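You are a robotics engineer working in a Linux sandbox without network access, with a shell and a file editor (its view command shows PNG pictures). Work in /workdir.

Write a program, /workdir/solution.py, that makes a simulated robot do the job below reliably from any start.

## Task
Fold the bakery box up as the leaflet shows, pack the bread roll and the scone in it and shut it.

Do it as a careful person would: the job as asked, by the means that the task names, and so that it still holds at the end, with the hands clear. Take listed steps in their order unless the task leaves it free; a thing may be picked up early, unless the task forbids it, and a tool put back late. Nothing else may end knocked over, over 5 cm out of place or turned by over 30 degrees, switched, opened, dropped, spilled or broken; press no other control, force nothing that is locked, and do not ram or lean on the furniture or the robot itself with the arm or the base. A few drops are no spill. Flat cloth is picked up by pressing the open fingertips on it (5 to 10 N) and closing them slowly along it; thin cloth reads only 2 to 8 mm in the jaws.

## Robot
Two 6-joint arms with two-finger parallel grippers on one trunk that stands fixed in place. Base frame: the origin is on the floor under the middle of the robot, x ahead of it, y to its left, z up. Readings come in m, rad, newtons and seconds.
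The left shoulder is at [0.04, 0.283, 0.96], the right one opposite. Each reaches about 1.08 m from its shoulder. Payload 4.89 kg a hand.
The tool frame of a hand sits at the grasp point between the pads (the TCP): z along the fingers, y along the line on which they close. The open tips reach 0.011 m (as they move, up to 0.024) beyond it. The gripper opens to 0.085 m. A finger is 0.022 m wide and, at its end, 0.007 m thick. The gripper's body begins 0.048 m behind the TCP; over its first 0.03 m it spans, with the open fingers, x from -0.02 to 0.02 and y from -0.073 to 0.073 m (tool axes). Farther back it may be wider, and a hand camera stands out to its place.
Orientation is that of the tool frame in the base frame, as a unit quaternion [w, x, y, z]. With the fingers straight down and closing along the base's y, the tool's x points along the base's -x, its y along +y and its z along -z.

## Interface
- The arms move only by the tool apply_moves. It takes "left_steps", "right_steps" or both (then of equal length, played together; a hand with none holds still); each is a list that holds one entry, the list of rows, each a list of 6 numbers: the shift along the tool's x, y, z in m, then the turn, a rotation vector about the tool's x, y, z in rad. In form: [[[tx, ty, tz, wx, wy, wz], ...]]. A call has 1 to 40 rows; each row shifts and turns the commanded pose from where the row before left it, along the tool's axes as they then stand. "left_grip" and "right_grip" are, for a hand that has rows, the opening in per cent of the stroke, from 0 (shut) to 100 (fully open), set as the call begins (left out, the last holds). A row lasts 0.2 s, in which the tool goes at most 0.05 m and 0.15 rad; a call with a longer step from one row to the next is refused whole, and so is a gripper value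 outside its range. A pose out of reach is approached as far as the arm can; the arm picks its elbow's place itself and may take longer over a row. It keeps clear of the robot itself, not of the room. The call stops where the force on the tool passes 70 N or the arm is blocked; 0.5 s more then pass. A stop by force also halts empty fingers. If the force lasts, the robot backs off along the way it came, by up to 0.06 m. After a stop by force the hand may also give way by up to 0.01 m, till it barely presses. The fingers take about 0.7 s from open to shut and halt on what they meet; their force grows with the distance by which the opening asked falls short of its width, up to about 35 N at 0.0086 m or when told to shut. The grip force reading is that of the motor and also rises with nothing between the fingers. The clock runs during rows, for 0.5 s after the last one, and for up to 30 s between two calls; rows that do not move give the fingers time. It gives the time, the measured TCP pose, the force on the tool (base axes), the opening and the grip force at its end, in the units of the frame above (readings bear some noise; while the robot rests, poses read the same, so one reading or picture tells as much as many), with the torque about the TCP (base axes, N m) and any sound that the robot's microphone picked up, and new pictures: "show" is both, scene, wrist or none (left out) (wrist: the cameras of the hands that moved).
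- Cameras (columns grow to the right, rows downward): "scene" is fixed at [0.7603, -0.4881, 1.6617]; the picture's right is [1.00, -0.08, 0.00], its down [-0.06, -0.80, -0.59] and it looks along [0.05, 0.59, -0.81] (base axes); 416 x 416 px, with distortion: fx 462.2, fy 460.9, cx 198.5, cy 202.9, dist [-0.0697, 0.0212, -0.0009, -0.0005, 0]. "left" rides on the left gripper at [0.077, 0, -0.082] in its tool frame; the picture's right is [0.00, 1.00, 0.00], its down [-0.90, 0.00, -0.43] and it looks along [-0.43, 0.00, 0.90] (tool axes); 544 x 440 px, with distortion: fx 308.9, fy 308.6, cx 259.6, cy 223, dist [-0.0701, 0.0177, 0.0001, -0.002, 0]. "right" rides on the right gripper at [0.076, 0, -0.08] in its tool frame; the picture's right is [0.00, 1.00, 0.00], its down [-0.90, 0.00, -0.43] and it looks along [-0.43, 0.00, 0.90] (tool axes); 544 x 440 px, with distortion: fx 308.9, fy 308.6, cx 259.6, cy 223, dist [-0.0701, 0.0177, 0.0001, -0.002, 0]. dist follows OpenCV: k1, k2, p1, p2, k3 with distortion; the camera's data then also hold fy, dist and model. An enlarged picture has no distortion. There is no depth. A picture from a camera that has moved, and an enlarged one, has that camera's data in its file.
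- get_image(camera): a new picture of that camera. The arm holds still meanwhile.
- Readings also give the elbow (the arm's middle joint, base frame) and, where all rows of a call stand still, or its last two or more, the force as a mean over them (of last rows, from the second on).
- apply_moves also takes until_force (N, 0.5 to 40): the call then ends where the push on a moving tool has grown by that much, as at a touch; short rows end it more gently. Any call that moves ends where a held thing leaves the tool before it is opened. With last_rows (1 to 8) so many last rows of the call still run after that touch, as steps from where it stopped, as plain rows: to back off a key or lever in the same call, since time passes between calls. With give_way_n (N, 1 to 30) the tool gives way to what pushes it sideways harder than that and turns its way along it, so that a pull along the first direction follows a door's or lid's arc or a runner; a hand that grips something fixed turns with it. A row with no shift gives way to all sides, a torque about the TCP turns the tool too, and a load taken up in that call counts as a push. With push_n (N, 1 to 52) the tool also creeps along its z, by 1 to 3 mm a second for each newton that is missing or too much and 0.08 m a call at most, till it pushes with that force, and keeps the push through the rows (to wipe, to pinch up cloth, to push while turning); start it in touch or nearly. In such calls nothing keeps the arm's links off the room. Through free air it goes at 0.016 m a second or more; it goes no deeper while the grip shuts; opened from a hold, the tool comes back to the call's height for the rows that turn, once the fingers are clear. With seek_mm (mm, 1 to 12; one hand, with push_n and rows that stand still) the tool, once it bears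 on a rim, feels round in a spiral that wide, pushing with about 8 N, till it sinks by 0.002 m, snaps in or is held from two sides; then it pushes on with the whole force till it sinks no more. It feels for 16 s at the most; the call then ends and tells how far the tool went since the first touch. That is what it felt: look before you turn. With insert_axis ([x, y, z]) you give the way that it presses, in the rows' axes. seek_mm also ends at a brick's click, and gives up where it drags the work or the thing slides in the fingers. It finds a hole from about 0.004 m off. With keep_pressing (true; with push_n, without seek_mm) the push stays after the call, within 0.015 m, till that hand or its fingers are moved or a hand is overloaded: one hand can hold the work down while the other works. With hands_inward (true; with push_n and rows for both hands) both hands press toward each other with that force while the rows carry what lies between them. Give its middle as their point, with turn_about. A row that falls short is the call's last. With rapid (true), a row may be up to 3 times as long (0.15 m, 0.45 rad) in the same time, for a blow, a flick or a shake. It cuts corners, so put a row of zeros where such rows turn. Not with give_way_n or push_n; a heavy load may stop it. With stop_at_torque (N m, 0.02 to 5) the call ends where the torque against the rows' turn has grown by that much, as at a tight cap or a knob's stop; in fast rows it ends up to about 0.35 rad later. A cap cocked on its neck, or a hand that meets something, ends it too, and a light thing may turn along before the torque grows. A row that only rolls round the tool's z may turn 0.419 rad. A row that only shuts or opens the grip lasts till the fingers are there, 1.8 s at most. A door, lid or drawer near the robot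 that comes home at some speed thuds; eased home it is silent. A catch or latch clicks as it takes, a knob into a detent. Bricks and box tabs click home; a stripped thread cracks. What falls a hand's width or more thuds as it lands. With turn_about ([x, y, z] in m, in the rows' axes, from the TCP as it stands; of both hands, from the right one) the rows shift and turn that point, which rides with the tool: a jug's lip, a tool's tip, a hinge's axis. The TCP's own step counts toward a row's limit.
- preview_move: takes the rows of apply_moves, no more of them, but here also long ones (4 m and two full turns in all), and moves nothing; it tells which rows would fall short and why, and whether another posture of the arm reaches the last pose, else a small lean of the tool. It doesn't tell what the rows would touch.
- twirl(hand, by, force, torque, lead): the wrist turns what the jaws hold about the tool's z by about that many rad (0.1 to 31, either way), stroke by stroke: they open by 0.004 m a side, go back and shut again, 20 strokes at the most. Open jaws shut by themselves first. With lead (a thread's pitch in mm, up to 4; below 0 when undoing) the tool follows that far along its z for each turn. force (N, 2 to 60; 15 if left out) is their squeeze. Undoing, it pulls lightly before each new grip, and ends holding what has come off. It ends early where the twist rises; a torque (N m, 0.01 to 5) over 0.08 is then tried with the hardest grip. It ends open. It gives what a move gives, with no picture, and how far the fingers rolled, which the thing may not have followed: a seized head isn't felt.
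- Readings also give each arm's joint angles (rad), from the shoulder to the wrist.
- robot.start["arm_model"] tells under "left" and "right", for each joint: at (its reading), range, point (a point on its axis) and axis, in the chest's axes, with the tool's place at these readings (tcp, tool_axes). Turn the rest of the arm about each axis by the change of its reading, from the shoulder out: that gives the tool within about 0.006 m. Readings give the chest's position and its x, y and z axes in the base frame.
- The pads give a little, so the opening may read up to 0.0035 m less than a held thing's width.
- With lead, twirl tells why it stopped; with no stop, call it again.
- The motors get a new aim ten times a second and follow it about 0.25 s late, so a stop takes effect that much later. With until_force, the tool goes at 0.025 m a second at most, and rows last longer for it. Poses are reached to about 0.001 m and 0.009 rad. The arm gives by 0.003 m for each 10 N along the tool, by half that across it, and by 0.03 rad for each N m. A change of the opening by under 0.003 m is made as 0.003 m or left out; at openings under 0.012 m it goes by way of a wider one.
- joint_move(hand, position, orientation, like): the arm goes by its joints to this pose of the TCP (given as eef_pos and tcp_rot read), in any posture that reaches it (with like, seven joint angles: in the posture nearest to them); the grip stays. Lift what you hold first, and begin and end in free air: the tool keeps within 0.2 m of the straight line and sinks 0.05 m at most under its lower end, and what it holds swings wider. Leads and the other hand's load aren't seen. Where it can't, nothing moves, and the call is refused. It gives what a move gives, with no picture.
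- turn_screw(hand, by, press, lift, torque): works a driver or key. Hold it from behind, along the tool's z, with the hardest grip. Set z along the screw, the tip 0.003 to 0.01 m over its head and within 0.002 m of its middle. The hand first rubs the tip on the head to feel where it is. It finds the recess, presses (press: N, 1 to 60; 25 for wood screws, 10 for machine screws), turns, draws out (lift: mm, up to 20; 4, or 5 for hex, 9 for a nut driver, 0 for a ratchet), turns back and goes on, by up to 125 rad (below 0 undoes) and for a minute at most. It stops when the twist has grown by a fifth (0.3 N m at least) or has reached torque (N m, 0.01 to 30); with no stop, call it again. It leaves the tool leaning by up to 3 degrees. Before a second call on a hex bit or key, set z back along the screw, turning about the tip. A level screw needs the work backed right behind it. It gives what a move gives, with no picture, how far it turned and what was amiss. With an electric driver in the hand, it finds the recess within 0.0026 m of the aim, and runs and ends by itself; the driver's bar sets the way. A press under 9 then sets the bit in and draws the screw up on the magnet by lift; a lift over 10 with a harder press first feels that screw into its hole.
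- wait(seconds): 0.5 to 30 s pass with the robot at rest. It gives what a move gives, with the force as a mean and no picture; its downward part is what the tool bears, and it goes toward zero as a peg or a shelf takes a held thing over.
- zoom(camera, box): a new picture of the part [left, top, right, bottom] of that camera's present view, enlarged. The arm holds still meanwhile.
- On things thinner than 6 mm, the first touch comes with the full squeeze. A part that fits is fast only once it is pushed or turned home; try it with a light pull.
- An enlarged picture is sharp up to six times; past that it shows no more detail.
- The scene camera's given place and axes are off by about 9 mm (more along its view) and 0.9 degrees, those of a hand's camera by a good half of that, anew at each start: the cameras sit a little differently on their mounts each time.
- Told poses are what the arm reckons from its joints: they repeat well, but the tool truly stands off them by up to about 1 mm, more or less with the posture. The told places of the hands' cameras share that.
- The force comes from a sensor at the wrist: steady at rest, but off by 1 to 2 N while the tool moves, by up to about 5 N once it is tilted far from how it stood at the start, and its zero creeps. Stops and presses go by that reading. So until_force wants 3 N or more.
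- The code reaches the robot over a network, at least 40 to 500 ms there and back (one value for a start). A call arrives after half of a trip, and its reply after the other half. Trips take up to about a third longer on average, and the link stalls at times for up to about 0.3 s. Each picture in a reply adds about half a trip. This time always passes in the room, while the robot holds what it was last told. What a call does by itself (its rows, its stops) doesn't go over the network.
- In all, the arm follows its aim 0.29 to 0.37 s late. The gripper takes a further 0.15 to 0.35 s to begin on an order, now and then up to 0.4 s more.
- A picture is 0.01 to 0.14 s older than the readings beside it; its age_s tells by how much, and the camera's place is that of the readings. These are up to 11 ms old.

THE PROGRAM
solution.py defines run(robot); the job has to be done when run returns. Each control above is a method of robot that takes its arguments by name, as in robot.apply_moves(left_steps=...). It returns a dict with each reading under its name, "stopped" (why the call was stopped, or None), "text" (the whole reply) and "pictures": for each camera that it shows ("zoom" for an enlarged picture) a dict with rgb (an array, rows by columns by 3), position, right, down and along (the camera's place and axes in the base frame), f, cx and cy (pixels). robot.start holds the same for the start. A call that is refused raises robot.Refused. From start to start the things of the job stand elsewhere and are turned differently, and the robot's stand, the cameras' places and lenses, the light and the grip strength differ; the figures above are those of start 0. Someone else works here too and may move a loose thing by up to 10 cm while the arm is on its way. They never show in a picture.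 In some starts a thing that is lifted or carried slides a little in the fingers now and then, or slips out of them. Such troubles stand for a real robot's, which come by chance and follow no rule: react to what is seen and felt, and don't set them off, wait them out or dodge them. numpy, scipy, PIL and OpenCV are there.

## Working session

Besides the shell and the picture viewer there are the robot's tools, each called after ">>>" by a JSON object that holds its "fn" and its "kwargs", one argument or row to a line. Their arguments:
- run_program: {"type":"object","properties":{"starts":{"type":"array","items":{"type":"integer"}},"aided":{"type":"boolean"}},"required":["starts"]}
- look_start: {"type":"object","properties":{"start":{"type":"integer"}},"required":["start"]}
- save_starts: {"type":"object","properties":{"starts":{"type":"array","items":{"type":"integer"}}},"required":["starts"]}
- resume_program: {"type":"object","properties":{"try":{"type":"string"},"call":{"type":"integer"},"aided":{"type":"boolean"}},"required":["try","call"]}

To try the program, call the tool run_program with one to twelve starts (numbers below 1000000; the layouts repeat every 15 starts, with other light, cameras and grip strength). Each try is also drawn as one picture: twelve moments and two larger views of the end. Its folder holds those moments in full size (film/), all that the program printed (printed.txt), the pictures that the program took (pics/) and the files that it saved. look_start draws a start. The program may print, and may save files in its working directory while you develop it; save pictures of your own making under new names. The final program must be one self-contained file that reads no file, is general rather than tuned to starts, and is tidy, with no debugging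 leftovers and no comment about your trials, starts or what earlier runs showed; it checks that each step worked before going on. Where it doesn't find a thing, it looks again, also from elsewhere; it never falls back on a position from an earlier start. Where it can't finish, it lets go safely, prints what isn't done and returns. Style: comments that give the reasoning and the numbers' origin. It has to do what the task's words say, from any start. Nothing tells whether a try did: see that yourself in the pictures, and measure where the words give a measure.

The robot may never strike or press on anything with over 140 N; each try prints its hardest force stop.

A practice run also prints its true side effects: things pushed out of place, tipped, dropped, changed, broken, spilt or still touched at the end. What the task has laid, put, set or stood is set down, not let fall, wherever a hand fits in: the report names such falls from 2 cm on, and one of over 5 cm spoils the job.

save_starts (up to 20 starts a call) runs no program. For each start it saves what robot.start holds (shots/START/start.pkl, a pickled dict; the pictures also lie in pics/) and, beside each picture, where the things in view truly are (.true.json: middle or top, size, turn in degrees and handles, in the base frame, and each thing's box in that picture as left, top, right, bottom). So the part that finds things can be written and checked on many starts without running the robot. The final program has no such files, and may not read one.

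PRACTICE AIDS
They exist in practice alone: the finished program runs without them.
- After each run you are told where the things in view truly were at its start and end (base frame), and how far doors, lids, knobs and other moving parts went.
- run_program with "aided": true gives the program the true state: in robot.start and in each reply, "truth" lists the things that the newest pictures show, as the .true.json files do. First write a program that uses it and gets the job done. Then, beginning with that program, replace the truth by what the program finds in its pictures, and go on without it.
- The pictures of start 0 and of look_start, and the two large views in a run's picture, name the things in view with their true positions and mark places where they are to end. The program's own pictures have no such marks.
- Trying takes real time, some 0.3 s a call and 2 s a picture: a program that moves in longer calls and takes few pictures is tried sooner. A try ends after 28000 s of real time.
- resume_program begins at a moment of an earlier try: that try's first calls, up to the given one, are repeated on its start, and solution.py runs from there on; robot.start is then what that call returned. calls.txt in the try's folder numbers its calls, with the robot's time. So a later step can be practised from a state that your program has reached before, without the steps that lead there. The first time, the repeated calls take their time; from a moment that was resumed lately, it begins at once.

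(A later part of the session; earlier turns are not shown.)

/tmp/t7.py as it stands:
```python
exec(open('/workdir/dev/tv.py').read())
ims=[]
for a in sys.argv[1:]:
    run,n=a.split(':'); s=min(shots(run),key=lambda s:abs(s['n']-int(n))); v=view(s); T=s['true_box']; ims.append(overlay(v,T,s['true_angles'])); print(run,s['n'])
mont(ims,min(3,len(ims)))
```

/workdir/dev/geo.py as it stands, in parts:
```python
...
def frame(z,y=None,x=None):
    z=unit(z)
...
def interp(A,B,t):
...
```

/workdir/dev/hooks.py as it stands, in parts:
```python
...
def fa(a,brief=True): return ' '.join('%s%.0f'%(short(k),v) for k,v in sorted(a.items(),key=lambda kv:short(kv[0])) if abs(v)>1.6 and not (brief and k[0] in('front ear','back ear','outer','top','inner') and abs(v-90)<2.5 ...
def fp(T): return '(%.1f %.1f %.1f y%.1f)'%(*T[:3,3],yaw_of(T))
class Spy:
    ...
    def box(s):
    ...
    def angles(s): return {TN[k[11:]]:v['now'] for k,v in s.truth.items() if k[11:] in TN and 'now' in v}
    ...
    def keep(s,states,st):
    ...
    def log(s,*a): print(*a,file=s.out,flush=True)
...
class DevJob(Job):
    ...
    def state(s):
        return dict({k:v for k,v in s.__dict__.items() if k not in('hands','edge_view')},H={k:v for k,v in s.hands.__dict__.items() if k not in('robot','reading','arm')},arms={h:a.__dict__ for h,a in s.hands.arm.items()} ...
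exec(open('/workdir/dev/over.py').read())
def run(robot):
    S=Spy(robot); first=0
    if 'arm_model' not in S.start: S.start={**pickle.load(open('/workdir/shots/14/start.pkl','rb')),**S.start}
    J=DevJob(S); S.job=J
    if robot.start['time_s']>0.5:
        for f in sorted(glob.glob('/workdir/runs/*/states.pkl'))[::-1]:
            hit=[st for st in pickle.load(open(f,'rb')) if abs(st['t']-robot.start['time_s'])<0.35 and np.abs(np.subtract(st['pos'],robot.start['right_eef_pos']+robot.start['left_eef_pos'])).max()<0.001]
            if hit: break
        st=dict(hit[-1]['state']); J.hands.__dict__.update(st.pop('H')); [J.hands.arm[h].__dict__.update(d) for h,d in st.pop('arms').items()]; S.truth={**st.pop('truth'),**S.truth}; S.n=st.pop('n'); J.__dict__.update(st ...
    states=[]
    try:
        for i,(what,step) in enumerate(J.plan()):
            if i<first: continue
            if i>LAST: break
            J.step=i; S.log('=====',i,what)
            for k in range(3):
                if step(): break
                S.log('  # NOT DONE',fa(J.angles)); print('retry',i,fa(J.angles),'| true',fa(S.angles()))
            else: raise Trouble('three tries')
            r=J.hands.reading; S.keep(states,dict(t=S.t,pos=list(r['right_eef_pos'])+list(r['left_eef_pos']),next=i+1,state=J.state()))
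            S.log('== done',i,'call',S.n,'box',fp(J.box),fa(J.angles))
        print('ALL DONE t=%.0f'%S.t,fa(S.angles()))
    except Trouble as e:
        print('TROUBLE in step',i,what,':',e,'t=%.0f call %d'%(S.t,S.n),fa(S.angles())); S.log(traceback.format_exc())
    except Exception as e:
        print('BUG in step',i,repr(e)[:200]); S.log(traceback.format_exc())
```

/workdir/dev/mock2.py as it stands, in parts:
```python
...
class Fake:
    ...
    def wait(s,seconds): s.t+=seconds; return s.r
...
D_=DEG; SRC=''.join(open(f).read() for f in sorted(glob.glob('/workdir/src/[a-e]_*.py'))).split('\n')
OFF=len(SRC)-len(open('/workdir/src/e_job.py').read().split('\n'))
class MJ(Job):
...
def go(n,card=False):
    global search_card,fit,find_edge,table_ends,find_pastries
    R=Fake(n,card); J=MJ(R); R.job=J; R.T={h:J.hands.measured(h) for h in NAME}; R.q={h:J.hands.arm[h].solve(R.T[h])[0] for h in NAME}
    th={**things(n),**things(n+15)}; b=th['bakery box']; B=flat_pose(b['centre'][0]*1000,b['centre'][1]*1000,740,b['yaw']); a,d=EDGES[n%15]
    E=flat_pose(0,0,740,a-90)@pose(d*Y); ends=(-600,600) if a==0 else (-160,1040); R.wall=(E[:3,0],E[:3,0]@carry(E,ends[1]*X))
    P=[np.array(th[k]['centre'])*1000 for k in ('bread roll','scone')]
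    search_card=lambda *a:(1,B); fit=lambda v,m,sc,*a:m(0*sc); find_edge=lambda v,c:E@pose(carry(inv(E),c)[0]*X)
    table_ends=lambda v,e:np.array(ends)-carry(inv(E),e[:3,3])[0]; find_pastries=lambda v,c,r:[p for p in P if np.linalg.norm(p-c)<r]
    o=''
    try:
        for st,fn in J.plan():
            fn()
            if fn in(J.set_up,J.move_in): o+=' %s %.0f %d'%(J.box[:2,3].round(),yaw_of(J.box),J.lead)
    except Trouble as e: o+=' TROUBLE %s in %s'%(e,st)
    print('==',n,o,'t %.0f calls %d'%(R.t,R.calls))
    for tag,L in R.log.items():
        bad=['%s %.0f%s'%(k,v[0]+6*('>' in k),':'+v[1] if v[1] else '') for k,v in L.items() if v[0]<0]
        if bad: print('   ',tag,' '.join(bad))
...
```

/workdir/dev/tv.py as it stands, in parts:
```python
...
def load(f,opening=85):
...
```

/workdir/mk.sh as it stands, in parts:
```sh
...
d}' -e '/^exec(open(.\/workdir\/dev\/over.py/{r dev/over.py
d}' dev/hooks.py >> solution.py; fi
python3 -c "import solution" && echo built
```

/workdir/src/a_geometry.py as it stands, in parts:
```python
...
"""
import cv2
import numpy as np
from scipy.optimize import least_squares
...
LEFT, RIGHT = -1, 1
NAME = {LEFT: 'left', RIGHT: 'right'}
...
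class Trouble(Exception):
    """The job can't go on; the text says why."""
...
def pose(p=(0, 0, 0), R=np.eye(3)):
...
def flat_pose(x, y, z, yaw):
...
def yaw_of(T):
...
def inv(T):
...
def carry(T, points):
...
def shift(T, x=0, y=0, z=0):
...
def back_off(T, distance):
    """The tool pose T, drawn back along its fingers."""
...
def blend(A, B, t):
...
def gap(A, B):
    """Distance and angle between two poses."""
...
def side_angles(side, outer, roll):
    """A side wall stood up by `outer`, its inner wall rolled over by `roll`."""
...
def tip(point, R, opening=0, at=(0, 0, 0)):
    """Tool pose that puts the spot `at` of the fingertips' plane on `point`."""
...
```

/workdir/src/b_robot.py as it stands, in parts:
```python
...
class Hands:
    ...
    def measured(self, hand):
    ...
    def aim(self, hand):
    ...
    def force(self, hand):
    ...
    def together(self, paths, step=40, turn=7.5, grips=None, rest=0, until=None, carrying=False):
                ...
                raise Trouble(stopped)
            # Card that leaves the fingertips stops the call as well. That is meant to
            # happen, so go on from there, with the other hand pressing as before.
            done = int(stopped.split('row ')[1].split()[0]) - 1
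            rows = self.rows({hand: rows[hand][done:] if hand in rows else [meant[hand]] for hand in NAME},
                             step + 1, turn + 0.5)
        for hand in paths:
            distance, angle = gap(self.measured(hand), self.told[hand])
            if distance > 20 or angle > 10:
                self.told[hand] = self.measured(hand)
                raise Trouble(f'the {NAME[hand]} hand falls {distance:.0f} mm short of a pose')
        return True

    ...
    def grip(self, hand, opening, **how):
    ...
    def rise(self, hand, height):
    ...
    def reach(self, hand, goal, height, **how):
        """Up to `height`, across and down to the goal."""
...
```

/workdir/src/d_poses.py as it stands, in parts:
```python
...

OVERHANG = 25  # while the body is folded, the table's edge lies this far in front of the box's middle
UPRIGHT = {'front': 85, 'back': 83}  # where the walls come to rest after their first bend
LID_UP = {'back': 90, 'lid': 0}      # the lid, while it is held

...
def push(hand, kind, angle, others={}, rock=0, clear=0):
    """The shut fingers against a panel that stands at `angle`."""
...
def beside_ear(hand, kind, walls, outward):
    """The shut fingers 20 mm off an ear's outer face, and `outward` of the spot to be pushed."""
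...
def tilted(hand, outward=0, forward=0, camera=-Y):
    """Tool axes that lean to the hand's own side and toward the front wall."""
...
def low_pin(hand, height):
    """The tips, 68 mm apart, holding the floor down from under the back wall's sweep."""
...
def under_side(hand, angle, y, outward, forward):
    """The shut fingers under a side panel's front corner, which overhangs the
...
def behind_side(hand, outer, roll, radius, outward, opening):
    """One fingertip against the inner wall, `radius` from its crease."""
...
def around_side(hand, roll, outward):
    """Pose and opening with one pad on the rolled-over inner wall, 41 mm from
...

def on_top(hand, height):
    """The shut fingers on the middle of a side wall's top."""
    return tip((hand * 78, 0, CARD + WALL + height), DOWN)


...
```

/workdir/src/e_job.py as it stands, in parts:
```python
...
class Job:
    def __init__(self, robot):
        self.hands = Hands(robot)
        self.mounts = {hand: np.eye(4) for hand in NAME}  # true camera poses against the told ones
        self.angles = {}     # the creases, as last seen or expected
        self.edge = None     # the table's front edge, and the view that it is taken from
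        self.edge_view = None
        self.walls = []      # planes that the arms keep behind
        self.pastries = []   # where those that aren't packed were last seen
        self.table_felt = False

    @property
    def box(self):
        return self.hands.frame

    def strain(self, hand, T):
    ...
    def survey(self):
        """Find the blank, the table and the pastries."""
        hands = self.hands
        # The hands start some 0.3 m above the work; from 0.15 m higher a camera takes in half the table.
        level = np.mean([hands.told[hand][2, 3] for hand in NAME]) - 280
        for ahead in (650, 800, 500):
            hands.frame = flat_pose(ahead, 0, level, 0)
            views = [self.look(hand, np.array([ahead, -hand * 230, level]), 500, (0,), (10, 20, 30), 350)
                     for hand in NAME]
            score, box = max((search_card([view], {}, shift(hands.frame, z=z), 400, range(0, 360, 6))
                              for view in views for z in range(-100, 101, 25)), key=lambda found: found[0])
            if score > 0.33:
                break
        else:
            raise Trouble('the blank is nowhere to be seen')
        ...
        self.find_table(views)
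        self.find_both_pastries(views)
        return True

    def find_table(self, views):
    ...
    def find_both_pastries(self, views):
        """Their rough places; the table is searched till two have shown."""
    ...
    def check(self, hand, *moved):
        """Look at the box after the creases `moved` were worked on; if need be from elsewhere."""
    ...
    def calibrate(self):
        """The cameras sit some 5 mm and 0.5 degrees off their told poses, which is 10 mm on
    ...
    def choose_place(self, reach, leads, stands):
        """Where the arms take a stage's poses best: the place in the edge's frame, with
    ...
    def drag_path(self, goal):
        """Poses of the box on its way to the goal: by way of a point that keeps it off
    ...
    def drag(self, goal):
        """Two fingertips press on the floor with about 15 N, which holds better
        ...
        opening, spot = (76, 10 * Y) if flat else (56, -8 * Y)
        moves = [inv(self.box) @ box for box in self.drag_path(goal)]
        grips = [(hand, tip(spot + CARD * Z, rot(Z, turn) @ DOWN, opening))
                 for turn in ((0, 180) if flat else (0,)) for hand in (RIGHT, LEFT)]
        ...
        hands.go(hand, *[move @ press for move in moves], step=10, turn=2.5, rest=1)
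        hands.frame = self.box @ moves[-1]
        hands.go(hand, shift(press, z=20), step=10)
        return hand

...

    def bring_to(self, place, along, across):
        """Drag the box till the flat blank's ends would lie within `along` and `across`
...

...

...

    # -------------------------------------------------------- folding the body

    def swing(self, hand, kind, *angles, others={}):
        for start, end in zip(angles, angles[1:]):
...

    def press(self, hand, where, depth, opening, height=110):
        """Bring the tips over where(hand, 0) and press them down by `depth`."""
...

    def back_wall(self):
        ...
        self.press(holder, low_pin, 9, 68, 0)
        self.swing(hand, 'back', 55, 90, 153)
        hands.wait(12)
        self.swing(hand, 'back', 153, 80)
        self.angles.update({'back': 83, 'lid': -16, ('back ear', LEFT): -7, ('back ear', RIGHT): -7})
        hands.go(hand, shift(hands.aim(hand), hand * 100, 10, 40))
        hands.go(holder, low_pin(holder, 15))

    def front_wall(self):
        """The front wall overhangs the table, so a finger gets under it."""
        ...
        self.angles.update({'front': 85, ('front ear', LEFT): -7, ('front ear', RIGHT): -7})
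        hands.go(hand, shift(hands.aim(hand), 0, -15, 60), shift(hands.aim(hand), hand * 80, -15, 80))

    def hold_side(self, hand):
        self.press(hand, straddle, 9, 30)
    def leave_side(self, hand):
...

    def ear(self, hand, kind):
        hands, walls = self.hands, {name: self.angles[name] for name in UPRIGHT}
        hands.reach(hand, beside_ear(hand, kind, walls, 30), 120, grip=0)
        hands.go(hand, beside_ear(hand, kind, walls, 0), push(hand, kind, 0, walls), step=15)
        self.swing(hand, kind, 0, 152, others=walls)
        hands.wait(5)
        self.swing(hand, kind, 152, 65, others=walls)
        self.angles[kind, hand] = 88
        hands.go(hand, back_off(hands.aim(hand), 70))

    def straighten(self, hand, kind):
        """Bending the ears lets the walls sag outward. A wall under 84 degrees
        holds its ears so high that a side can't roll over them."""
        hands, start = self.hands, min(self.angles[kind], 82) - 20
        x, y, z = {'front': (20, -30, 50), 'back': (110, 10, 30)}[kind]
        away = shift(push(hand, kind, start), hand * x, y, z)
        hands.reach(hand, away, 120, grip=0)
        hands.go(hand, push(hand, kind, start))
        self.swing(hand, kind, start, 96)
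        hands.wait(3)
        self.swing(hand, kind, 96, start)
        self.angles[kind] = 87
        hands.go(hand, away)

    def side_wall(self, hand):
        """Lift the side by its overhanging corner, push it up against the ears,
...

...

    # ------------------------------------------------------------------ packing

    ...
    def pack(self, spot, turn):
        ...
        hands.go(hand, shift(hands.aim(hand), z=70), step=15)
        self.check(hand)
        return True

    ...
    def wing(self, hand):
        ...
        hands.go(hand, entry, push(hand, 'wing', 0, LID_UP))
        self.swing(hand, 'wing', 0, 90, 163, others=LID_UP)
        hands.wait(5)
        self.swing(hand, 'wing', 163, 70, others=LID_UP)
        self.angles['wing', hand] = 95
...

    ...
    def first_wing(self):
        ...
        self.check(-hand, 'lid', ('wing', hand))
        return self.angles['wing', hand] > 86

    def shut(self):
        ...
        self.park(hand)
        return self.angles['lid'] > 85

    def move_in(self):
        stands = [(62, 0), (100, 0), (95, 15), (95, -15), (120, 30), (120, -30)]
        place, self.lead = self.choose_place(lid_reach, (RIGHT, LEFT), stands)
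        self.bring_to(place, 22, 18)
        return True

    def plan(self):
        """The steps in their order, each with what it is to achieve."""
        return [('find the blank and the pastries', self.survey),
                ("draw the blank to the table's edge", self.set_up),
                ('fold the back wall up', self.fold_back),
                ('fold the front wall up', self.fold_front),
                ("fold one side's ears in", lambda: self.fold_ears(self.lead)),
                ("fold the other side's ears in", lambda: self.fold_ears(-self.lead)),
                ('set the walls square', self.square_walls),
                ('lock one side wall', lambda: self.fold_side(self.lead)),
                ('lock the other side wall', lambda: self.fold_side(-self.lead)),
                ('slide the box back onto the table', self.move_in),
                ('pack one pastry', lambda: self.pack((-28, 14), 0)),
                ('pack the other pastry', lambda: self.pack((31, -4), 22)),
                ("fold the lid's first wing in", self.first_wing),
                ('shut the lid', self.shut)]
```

View /workdir/pics/m.png

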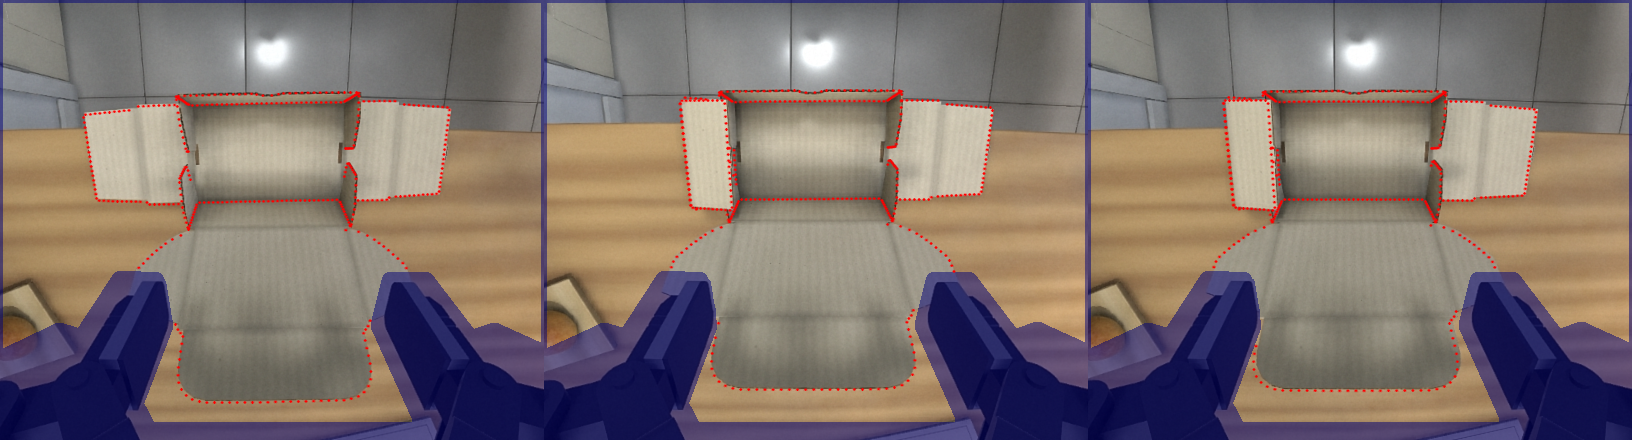

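```bash
cd /workdir; python3 tools/tr.py 039/0 142 162 | cut -c1-150; sed -n '/^157 /p;/^158 /p' runs/039_start0/trace.txt | cut -c1-260; python3 /tmp/t7.py 039/0:168 039/0:195 039/0:225
```

```text
142  press:283>park:49 R[174 -307 239] |  (-0.0 0.8 y0.1)   
143  hold_side:330>press:284 L[-78 6 86] w30.0/0.1 |     
144  hold_side:330>press:284 L[-79 6 22] |     
145  hold_side:330>press:285 L[-78 6 2] F-2,0,20 |     
146  fold_ears:404>ear:338 R[141 89 101] F-1,-2,-2 w0.0/28.1 |  (0.7 0.1 y0.1)   
147  fold_ears:404>ear:338 R[142 89 14] F-2,-1,-1 |     
148  fold_ears:404>ear:339 R[112 70 14] F-1,-1,-2 | B80 rbe8    
149  ear:340>swing:278 R[56 30 19] F0,-2,-1 | B76 rbe149    
150 wait fold_ears:404>ear:341 | B75    
151  ear:342>swing:278 R[102 30 20] F-2,-2,-2 | B74 rbe87    
152  fold_ears:404>ear:344 R[142 17 76] F-1,-2,-2 |     
153  fold_ears:404>ear:338 R[143 17 100] F-1,-1,-2 |     
154  fold_ears:404>ear:338 R[137 -84 98] |     
155  fold_ears:404>ear:338 R[137 -84 16] F-1,-2,0 |     
156  fold_ears:404>ear:339 R[107 -64 16] F-1,-3,-1 | rfe.    
157  ear:340>swing:278 L[-82 7 2] F-15,3,23 w33.6/8.1 R[69 -28 21] F25,-7,4 | F92 rfe94 (-16.3 0.1 y-1.9)t1   
158 wait fold_ears:404>ear:341 R[67 -28 20] F22,-7,3 |  (-19.1 0.1 y-1.9)t1   
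159  ear:342>swing:278 L[-80 7 2] F-8,2,22 w31.9/4.6 R[101 -31 17] F-1,-2,-1 | rfe. (-17.0 2.2 y-0.9)   
160  fold_ears:404>ear:344 R[124 -48 81] F-1,-2,-1 |     
161  fold_ears:405 L[-79 5 72] |  (-16.3 1.5 y0.1)   STOP let go
162  fold_ears:405 L[-78 6 86] |     
157 352  fold_ears:404>ear:340>swing:278 L[-82 7 2] F[-14.8 2.7 22.7] w33.6/8.1 R[69 -28 21] F[24.9 -7.2 3.9] w0.0/27.9 | B74 F92 lbe-5 lfe-7 lid-15 rbe87 rfe94 ~lid (-16.3 0.1 -0.1 y-1.9)t1
158 358 wait fold_ears:404>ear:341 L[-82 7 2] F[-13.6 2.7 22.6] w33.3/7.8 R[67 -28 20] F[22.4 -6.7 3.1] w0.0/28.5 | B74 F92 lbe-5 lfe-7 lid-15 rbe87 rfe94 ~lid (-19.1 0.1 -0.1 y-1.9)t1
039/0 168
039/0 194
039/0 227
```

View /workdir/pics/m.png

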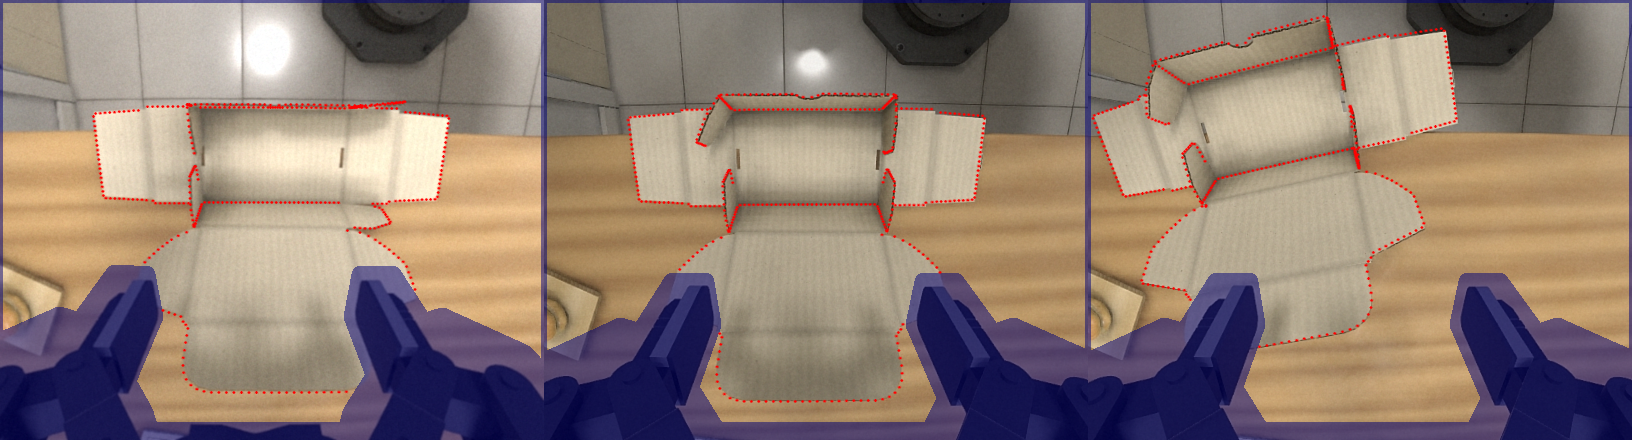

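```bash
cd /workdir
python3 - <<'E'
p='src/b_robot.py'; s=open(p).read()
s=s.replace("""            if distance > 20 or angle > 10:
                self.told[hand] = self.measured(hand)
                raise""","""            if distance > 3 + np.linalg.norm(self.force(hand)) / 2 or angle > 10:
                self.told[hand] = self.measured(hand)  # an arm that falls short takes its aim with it
            if distance > 25 or angle > 10:
                raise""")
open(p,'w').write(s)

p='src/d_poses.py'; s=open(p).read()
s=s.replace("OVERHANG = 25 ","OVERHANG = 22 ")
s=s.replace("""def on_top(""","""def cupping(hand, x, z):
    \"\"\"The open jaws round a side that has sprung back half way, by the outer fingertip.\"\"\"
    return tip((hand * x, 0, z), tilted(hand, 40), 85, -hand * 42.5 * Y)


def on_top(""")
open(p,'w').write(s)

p='src/e_job.py'; s=open(p).read()
def sub(a,b,new):
    global s
    i=s.index(a); j=s.index(b,i) if b else len(s); s=s[:i]+new+s[j:]
s=s.replace("""        moves = [inv(self.box) @ box for box in self.drag_path(goal)]
""","""        # The tips lose about 6 % of the way and a quarter of the turn by slipping.
        wanted = inv(self.box) @ goal
        beyond = flat_pose(*1.06 * wanted[:3, 3], 1.3 * yaw_of(wanted) + np.clip(yaw_of(wanted), -0.7, 0.7))
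        moves = [inv(self.box) @ box for box in self.drag_path(self.box @ beyond)]
""")
s=s.replace("""        hands.frame = self.box @ moves[-1]
        hands.go(hand, shift(press, z=20), step=10)
""","""        hands.go(hand, shift(moves[-1] @ press, z=20), step=10)
        hands.frame = self.box @ wanted
""")
sub("    def bring_to","    # -------------------------------------------------------- folding","""    def lies_at(self, place, along, across):
        \"\"\"Whether the flat blank's ends would lie within `along` and `across` the
        edge of where they do at `place`, which is given in the edge's frame.\"\"\"
        ends = np.array([-190 * X, 190 * X])
        return np.all(np.abs(carry(inv(self.edge @ place) @ self.box, ends) - ends)[:, :2] < (along, across))

    def bring_to(self, place, along, across):
        for _ in range(6):
            if self.lies_at(place, along, across):
                return
            goal = self.edge @ place
            self.check(self.drag(blend(self.box, goal, 75 / max(75, gap(self.box, goal)[1]))))
        raise Trouble('the box does not slide to where it is wanted')

    def set_up(self):
        if self.stand is None:
            # The hand whose shoulder lies more in front of the box leads.
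            self.lead = LEFT if yaw_of(self.edge) < -105 else RIGHT
            place, _ = self.choose_place(body_reach, [self.lead], [(OVERHANG, 0)])
            spot = carry(self.edge, place[:3, 3])
            # The blank stays well on the table till the cameras can be trusted.
            self.bring_to(shift(place, y=40), 35, 30)
            self.calibrate()
            self.stand = pose((carry(inv(self.edge), spot)[0], OVERHANG, 0))
        self.bring_to(self.stand, 20, 4.5)

    def at_edge(self):
        \"\"\"Each step draws the blank a mm or two toward the robot, which does no harm.\"\"\"
        return self.stand is not None and self.lies_at(shift(self.stand, y=-2), 40, 12)

""")
s=s.replace("        self.table_felt = False\n","        self.table_felt = False\n        self.lead = RIGHT    # the hand that takes the first part in a stage\n        self.stand = None    # the blank's place for folding, in the edge's frame\n        self.berth = None    # the box's place for packing and shutting\n        self.packed = []\n")
sub("    def swing(","    def press(","""    def swing(self, hand, kind, start, end, others=lambda angle: {}):
        steps = np.linspace(start, end, 2 + int(abs(end - start) / 7))
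        self.hands.go(hand, *[push(hand, kind, angle, others(angle)) for angle in steps], step=10, rest=2)

""")
s=s.replace("self.swing(hand, 'back', 55, 90, 153)","self.swing(hand, 'back', 55, 155)")
s=s.replace("self.swing(hand, 'back', 153, 80)","self.swing(hand, 'back', 155, 80)")
s=s.replace("self.swing(hand, 'wing', 0, 90, 163, others=LID_UP)","self.swing(hand, 'wing', 0, 163, lambda angle: LID_UP)")
s=s.replace("self.swing(hand, 'wing', 163, 70, others=LID_UP)","self.swing(hand, 'wing', 163, 70, lambda angle: LID_UP)")
sub("    def ear(","    def straighten","""    def ear(self, hand, kind):
        hands, wall = self.hands, kind.split()[0]

        def walls(angle):
            # On a wall that leans inward the ear would scrape the floor and catch
            # in the slot, so the finger takes it along a rising path.
            return {wall: np.interp(angle, (0, 70), (self.angles[wall], min(self.angles[wall], 74)))}

        hands.reach(hand, beside_ear(hand, kind, walls(0), 30), 120, grip=0)
        hands.go(hand, beside_ear(hand, kind, walls(0), 0), push(hand, kind, 0, walls(0)), step=15)
        self.swing(hand, kind, 0, 152, walls)
        hands.wait(5)
        self.swing(hand, kind, 152, 65, walls)
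        self.angles[kind, hand] = 88
        hands.go(hand, back_off(hands.aim(hand), 70))

""")
s=s.replace("""        self.angles[kind] = 87
        hands.go(hand, away)
""","""        self.angles[kind] = 85
        hands.go(hand, away, shift(away, hand * 190 - away[0, 3], -away[1, 3], 40))  # round the lid's wing
""").replace("start, 96)","start, 95)").replace("kind, 96, start","kind, 95, start")
sub("    def side_wall","    # ------------------------------------------------------------------ packing","""    def raise_side(self, hand):
        \"\"\"Lift the side by its overhanging corner, push it up against the ears
        and roll the inner wall over them.\"\"\"
        hands, start = self.hands, under_side(hand, 0, -44, 35, 8)
        hands.reach(hand, shift(start, hand * 30), 110, grip=0)
        hands.go(hand, start, step=10, rest=1)
        lift = [(10, -44, 35, 8), (20, -44, 37, 8), (28, -40, 40, 6), (37, -20, 43, 3)]
        hands.go(hand, *[under_side(hand, *key) for key in lift], behind_side(hand, 45, 0, 28, 45, 0), step=10, rest=1)
        hands.go(hand, behind_side(hand, 50, 0, 28, 45, 48), grip=48, step=8, rest=2)
        over = [(60, 0, 32, 45), (75, 0, 36, 45), (90, 0, 38, 45), (90, 15, 38, 45), (90, 30, 36, 45),
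                (90, 45, 34, 45), (90, 60, 32, 45), (90, 75, 30, 45), (90, 90, 29, 45), (90, 100, 31, 40),
                (90, 110, 35, 35), (90, 122, 42, 25)]
        hands.go(hand, *[behind_side(hand, *key, 48) for key in over], step=8, rest=2)

    def catch_side(self, hand):
        \"\"\"A side that didn't lock stands half up. The outer finger pushes it
        upright before the inner one rolls it over the ears again.\"\"\"
        hands = self.hands
        hands.reach(hand, cupping(hand, 165, 40), 120, grip=85)
        hands.go(hand, cupping(hand, 135, 16), cupping(hand, 100, 18), cupping(hand, 83, 22), step=8, rest=1)
        for roll, outward in ((75, 40), (95, 38), (110, 33), (122, 25)):
            around, opening = around_side(hand, roll, outward)
            hands.go(hand, around, grip=opening, step=4, turn=3, rest=3)

    def lock_side(self, hand):
        \"\"\"Pinch the double wall shut. The pads then wipe the inner wall down,
        which seats the wall's top on the ears and the tab in its slot.\"\"\"
        hands, clicks = self.hands, self.hands.clicks
        for roll, outward in ((135, 20), (145, 15), (155, 10), (165, 5), (173, 0), (180, 0)):
            around, opening = around_side(hand, roll, outward)
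            hands.go(hand, around, grip=opening, step=4, turn=3, rest=3)
        hands.go(hand, shift(around, z=-8), step=2, rest=2)
        hands.grip(hand, 3)
        self.angles.update(side_angles(hand, 90, 180), front=89, back=89)
        hands.grip(hand, 30)
        hands.rise(hand, 105)
        if hands.clicks == clicks:  # the tab is over its slot; 12 N on the wall's top send it home
            self.press(hand, on_top, 5, 0, 0)
            hands.rise(hand, 105)

    def fold_ears(self, hand):
        self.hold_side(-hand)
        for kind in ('back ear', 'front ear'):
            if self.angles[kind, hand] < 72:
                self.ear(hand, kind)
        self.hands.rise(-hand, 110)
        self.check(hand, *UPRIGHT, *EARS)

    def square_walls(self):
        for hand, kind in ((-self.lead, 'back'), (self.lead, 'front')):
            if self.angles[kind] < 84:
                self.hold_side(-hand)
                self.straighten(hand, kind)
                self.leave_side(-hand)
        self.check(-self.lead, *UPRIGHT, *EARS)

    def fold_side(self, hand):
        self.hold_side(-hand)
        if self.bent(('outer', hand), 20):
            self.catch_side(hand)
        else:
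            self.raise_side(hand)
        self.lock_side(hand)
        self.hands.rise(-hand, 110)
        self.check(hand, *UPRIGHT, *side_angles(hand, 0, 0))

    def bent(self, crease, angle):
        return self.angles.get(crease, 0) > angle

    def locked(self, side):
        \"\"\"A side that isn't locked springs back to about 50 degrees.\"\"\"
        return self.bent(('outer', side), 78) and sum(self.angles[name] for name in side_angles(side, 0, 0)) > 240

""")
s=s.replace("        hands.go(holder, low_pin(holder, 15))\n","        hands.go(holder, low_pin(holder, 15))\n        self.check(holder, 'back', 'lid')\n")
s=s.replace("shift(hands.aim(hand), hand * 80, -15, 80))\n","shift(hands.aim(hand), hand * 80, -15, 80))\n        self.check(-hand, 'front')\n")
s=s.replace("        self.find_both_pastries(views)\n        return True\n","        self.find_both_pastries(views)\n")
s=s.replace("self.check(hand)\n        return True","self.check(hand)\n        self.packed.append(spot)")
s=s.replace("\n        return self.angles['wing', hand] > 86","").replace("        return self.angles['lid'] > 85\n","")
sub("    def move_in",None,"""    def move_in(self):
        stands = [(62, 0), (100, 0), (95, 15), (95, -15), (120, 30), (120, -30)]
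        self.berth, self.lead = self.choose_place(lid_reach, (RIGHT, LEFT), stands)
        self.bring_to(self.berth, 22, 18)

    def plan(self):
        \"\"\"The steps in the leaflet's order: what each is to achieve, whether that is so
        by what was last seen, and how it is done. A step that has come undone, such as
        an ear that has sprung back, is thereby taken up again.\"\"\"
        lead, body = self.lead, self.locked(LEFT) and self.locked(RIGHT)
        sides_begun = any(self.bent(('outer', side), 20) for side in NAME)
        steps = [('find the blank and the pastries', self.edge is not None and self.pastries + self.packed, self.survey),
                 ("draw the blank to the table's edge", body or self.at_edge(), self.set_up),
                 ('fold the back wall up', self.bent('back', 62), self.back_wall),
                 ('fold the front wall up', self.bent('front', 62), self.front_wall)]
        steps += [(f'fold the {NAME[side]} ears in', self.bent(('outer', side), 20) or all(
            self.bent(ear, 72) for ear in EARS if ear[1] == side), partial(self.fold_ears, side)) for side in (lead, -lead)]
        steps += [('set the walls square', sides_begun or all(self.bent(wall, 80) for wall in UPRIGHT), self.square_walls)]
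        steps += [(f'lock the {NAME[side]} side wall', self.locked(side), partial(self.fold_side, side))
                  for side in (lead, -lead)]
        return steps + [
            ('slide the box back onto the table', self.berth is not None, self.move_in),
            ('pack one pastry', len(self.packed) > 0, partial(self.pack, (-28, 14), 0)),
            ('pack the other pastry', len(self.packed) > 1, partial(self.pack, (31, -4), 22)),
            ("fold the lid's first wing in", self.bent(('wing', lead), 86) or self.bent('lid', 85), self.first_wing),
            ('shut the lid', self.bent('lid', 85), self.shut)]
""")
open(p,'w').write(s)
p='src/d_poses.py'; s=open(p).read()
s=s.replace("LID_UP = {","EARS = [(kind, side) for kind in ('back ear', 'front ear') for side in NAME]\nLID_UP = {")
open(p,'w').write(s)
p='src/a_geometry.py'; s=open(p).read()
s=s.replace('"""\nimport cv2','"""\nfrom functools import partial\n\nimport cv2')
open(p,'w').write(s)

p='dev/mock2.py'; s=open(p).read()
s=s.replace("""        for st,fn in J.plan():
            fn()
""","""        for _ in range(20):
            todo=[x for x in J.plan() if not x[1]]
            if not todo: break
            st,_,fn=todo[0]; fn()
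            if 'ears' in st: J.angles.update(back=73,front=78)
""")
open(p,'w').write(s)
p='dev/over.py'; s=open(p).read()
s=s.replace("        return True\n","")
open(p,'w').write(s)
p='dev/hooks.py'; s=open(p).read()
i=s.index("    if robot.start['time_s']>0.5:")
s=s[:i]+"""    J.step=0; exact=True
    if robot.start['time_s']>0.5:
        ST=pickle.load(open(glob.glob('/workdir/runs/'+FROM.replace('/','_start'))[0]+'/states.pkl','rb'))
        hit=[st for st in ST if st['t']<robot.start['time_s']+0.35][-1]; exact=abs(hit['t']-robot.start['time_s'])<0.35
        st=dict(hit['state']); J.hands.__dict__.update(st.pop('H')); [J.hands.arm[h].__dict__.update(d) for h,d in st.pop('arms').items()]; S.truth={**st.pop('truth'),**S.truth}; S.n=st.pop('n'); J.__dict__.update(st); print('resumed',exact)
        if not exact:
            J.hands.told={h:J.hands.measured(h) for h in NAME}; J.hands.frame=shift(S.box(),z=J.box[2,3]-740); J.angles={k:v for k,v in S.angles().items() if abs(v)>2}
    states=[]; tries={}; what=''
    try:
        if SCRIPT: SCRIPT(J,S)
        while True:
            todo=[(i,w,f) for i,(w,d,f) in enumerate(J.plan()) if not d]
            if not todo or todo[0][0]>LAST: break
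            i,what,step=todo[0]; tries[what]=tries.get(what,0)+1
            if tries[what]>1: print('again:',what,fa(J.angles),'| true',fa(S.angles()))
            if tries[what]>3: raise Trouble('three tries')
            J.step=i; S.log('=====',i,what); step()
            r=J.hands.reading; S.keep(states,dict(t=S.t,state=J.state()))
            S.log('== done',i,'call',S.n,'box',fp(J.box),fa(J.angles))
        print('ALL DONE t=%.0f'%S.t,fa(S.angles()))
    except Trouble as e:
        print('TROUBLE in',what,':',e,'t=%.0f call %d'%(S.t,S.n),fa(S.angles())); S.log(traceback.format_exc())
    except Exception as e:
        print('BUG in',what,repr(e)[:200]); S.log(traceback.format_exc())
"""
open(p,'w').write(s)
E
cat > dev/cfg.py <<'E'
LAST=-1; FROM='039/9'
def SCRIPT(J,S):
    J.fold_side(RIGHT)
E
./mk.sh; python3 dev/mock2.py 14c 2>&1 | cut -c1-330 | grep -v "bring_to\|wing\|flap\|tuck\|hold_\|back_wall\|front_wall"
```

```text
built
== 14  [422.  13.] -90 1 [462.  13.] -90 1 t 758 calls 328
    look  Rwall -1:@62.38
    press  R>base -4:pad-@299.291 R>F 2:back-@299.291 R>TABLE -8:pad+@313.291 L>base -3:pad+@327.291 L>TABLE -8:pad+@327.291 L>low -0:back+@327.291
      R>base -4:pad-@301 R>TABLE -7:pad+@304 R>F -6:knuck-@301 L>B -0:pad+@311 L>TABLE -0:pad+@311 L>lid 1:pad+@311 L>llw -3:mid-@318 L>lbe 3:pad+@318 R>lid 2:sbox@502 R>liw 3:knuck+@502 R>lwt 3:knuck+@502 R>low 3:knuck+@502 R>rwt 2:back-@504 R>riw 2:back-@504 R>row 3:knuck-@502 L>lwt 2:pad-@592 L>low 2:pad-@592 L>liw 5:pad-@592
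    ear  R>rbe -4:back+@418.353 R>rfe -3:pad-@418.353 Lq3hi -1:@418.352 L>TABLE 4:pad+@418.352 L>lbe -4:pad-@418.353 L>lfe -3:pad+@418.353
    straighten  L>llw 6:body@426.367
    raise_side  R>riw -4:pad+@435.381 R>rfe 4:pad-@435.386 R>rbe 4:pad-@435.386 L>liw -4:pad-@435.381 L>lfe 4:pad+@435.386 L>lbe 4:pad+@435.386
    lock_side  R>rbe 2:pad-@436.405 R>rfe 2:pad-@436.405 R>base 4:pad+@436.405 R>row 4:pad-@436.405 R>TABLE 6:pad+@436.405 L>lfe 2:pad+@436.405 L>lbe 2:pad+@436.405 L>base 4:pad-@436.405 L>low 4:pad+@436.405 L>TABLE 6:pad-@436.405
    lock_side press  R>rwt -3:pad-@436.411.291 R>riw -3:pad+@436.411.291 R>row -3:pad-@436.411.291 L>liw -3:pad-@436.411.291 L>lwt -3:pad+@436.411.291 L>low -3:pad+@436.411.291
    feel_down  R>TABLE -1:pad+@483.239
```

```bash
cd /workdir; ls; cat dev/cfg.py; wc -l src/*.py dev/*.py
```

```text
dev
mk.sh
pics
runs
shots
solution.py
src
start0
tools
LAST=-1; FROM='039/9'
def SCRIPT(J,S):
    J.fold_side(RIGHT)
   181 src/a_geometry.py
   180 src/b_robot.py
   313 src/c_vision.py
   174 src/d_poses.py
   621 src/e_job.py
     3 dev/cfg.py
   124 dev/chk.py
    36 dev/e1.py
    18 dev/e2.py
    25 dev/e3.py
    19 dev/e4.py
    16 dev/e5.py
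    25 dev/e6.py
    21 dev/e7.py
    60 dev/geo.py
    92 dev/hooks.py
   141 dev/lib.py
    25 dev/main.py
    45 dev/mock.py
    75 dev/mock2.py
   172 dev/ops.py
    34 dev/over.py
   125 dev/rt.py
    39 dev/sitescan.py
    26 dev/tv.py
  2590 total
```

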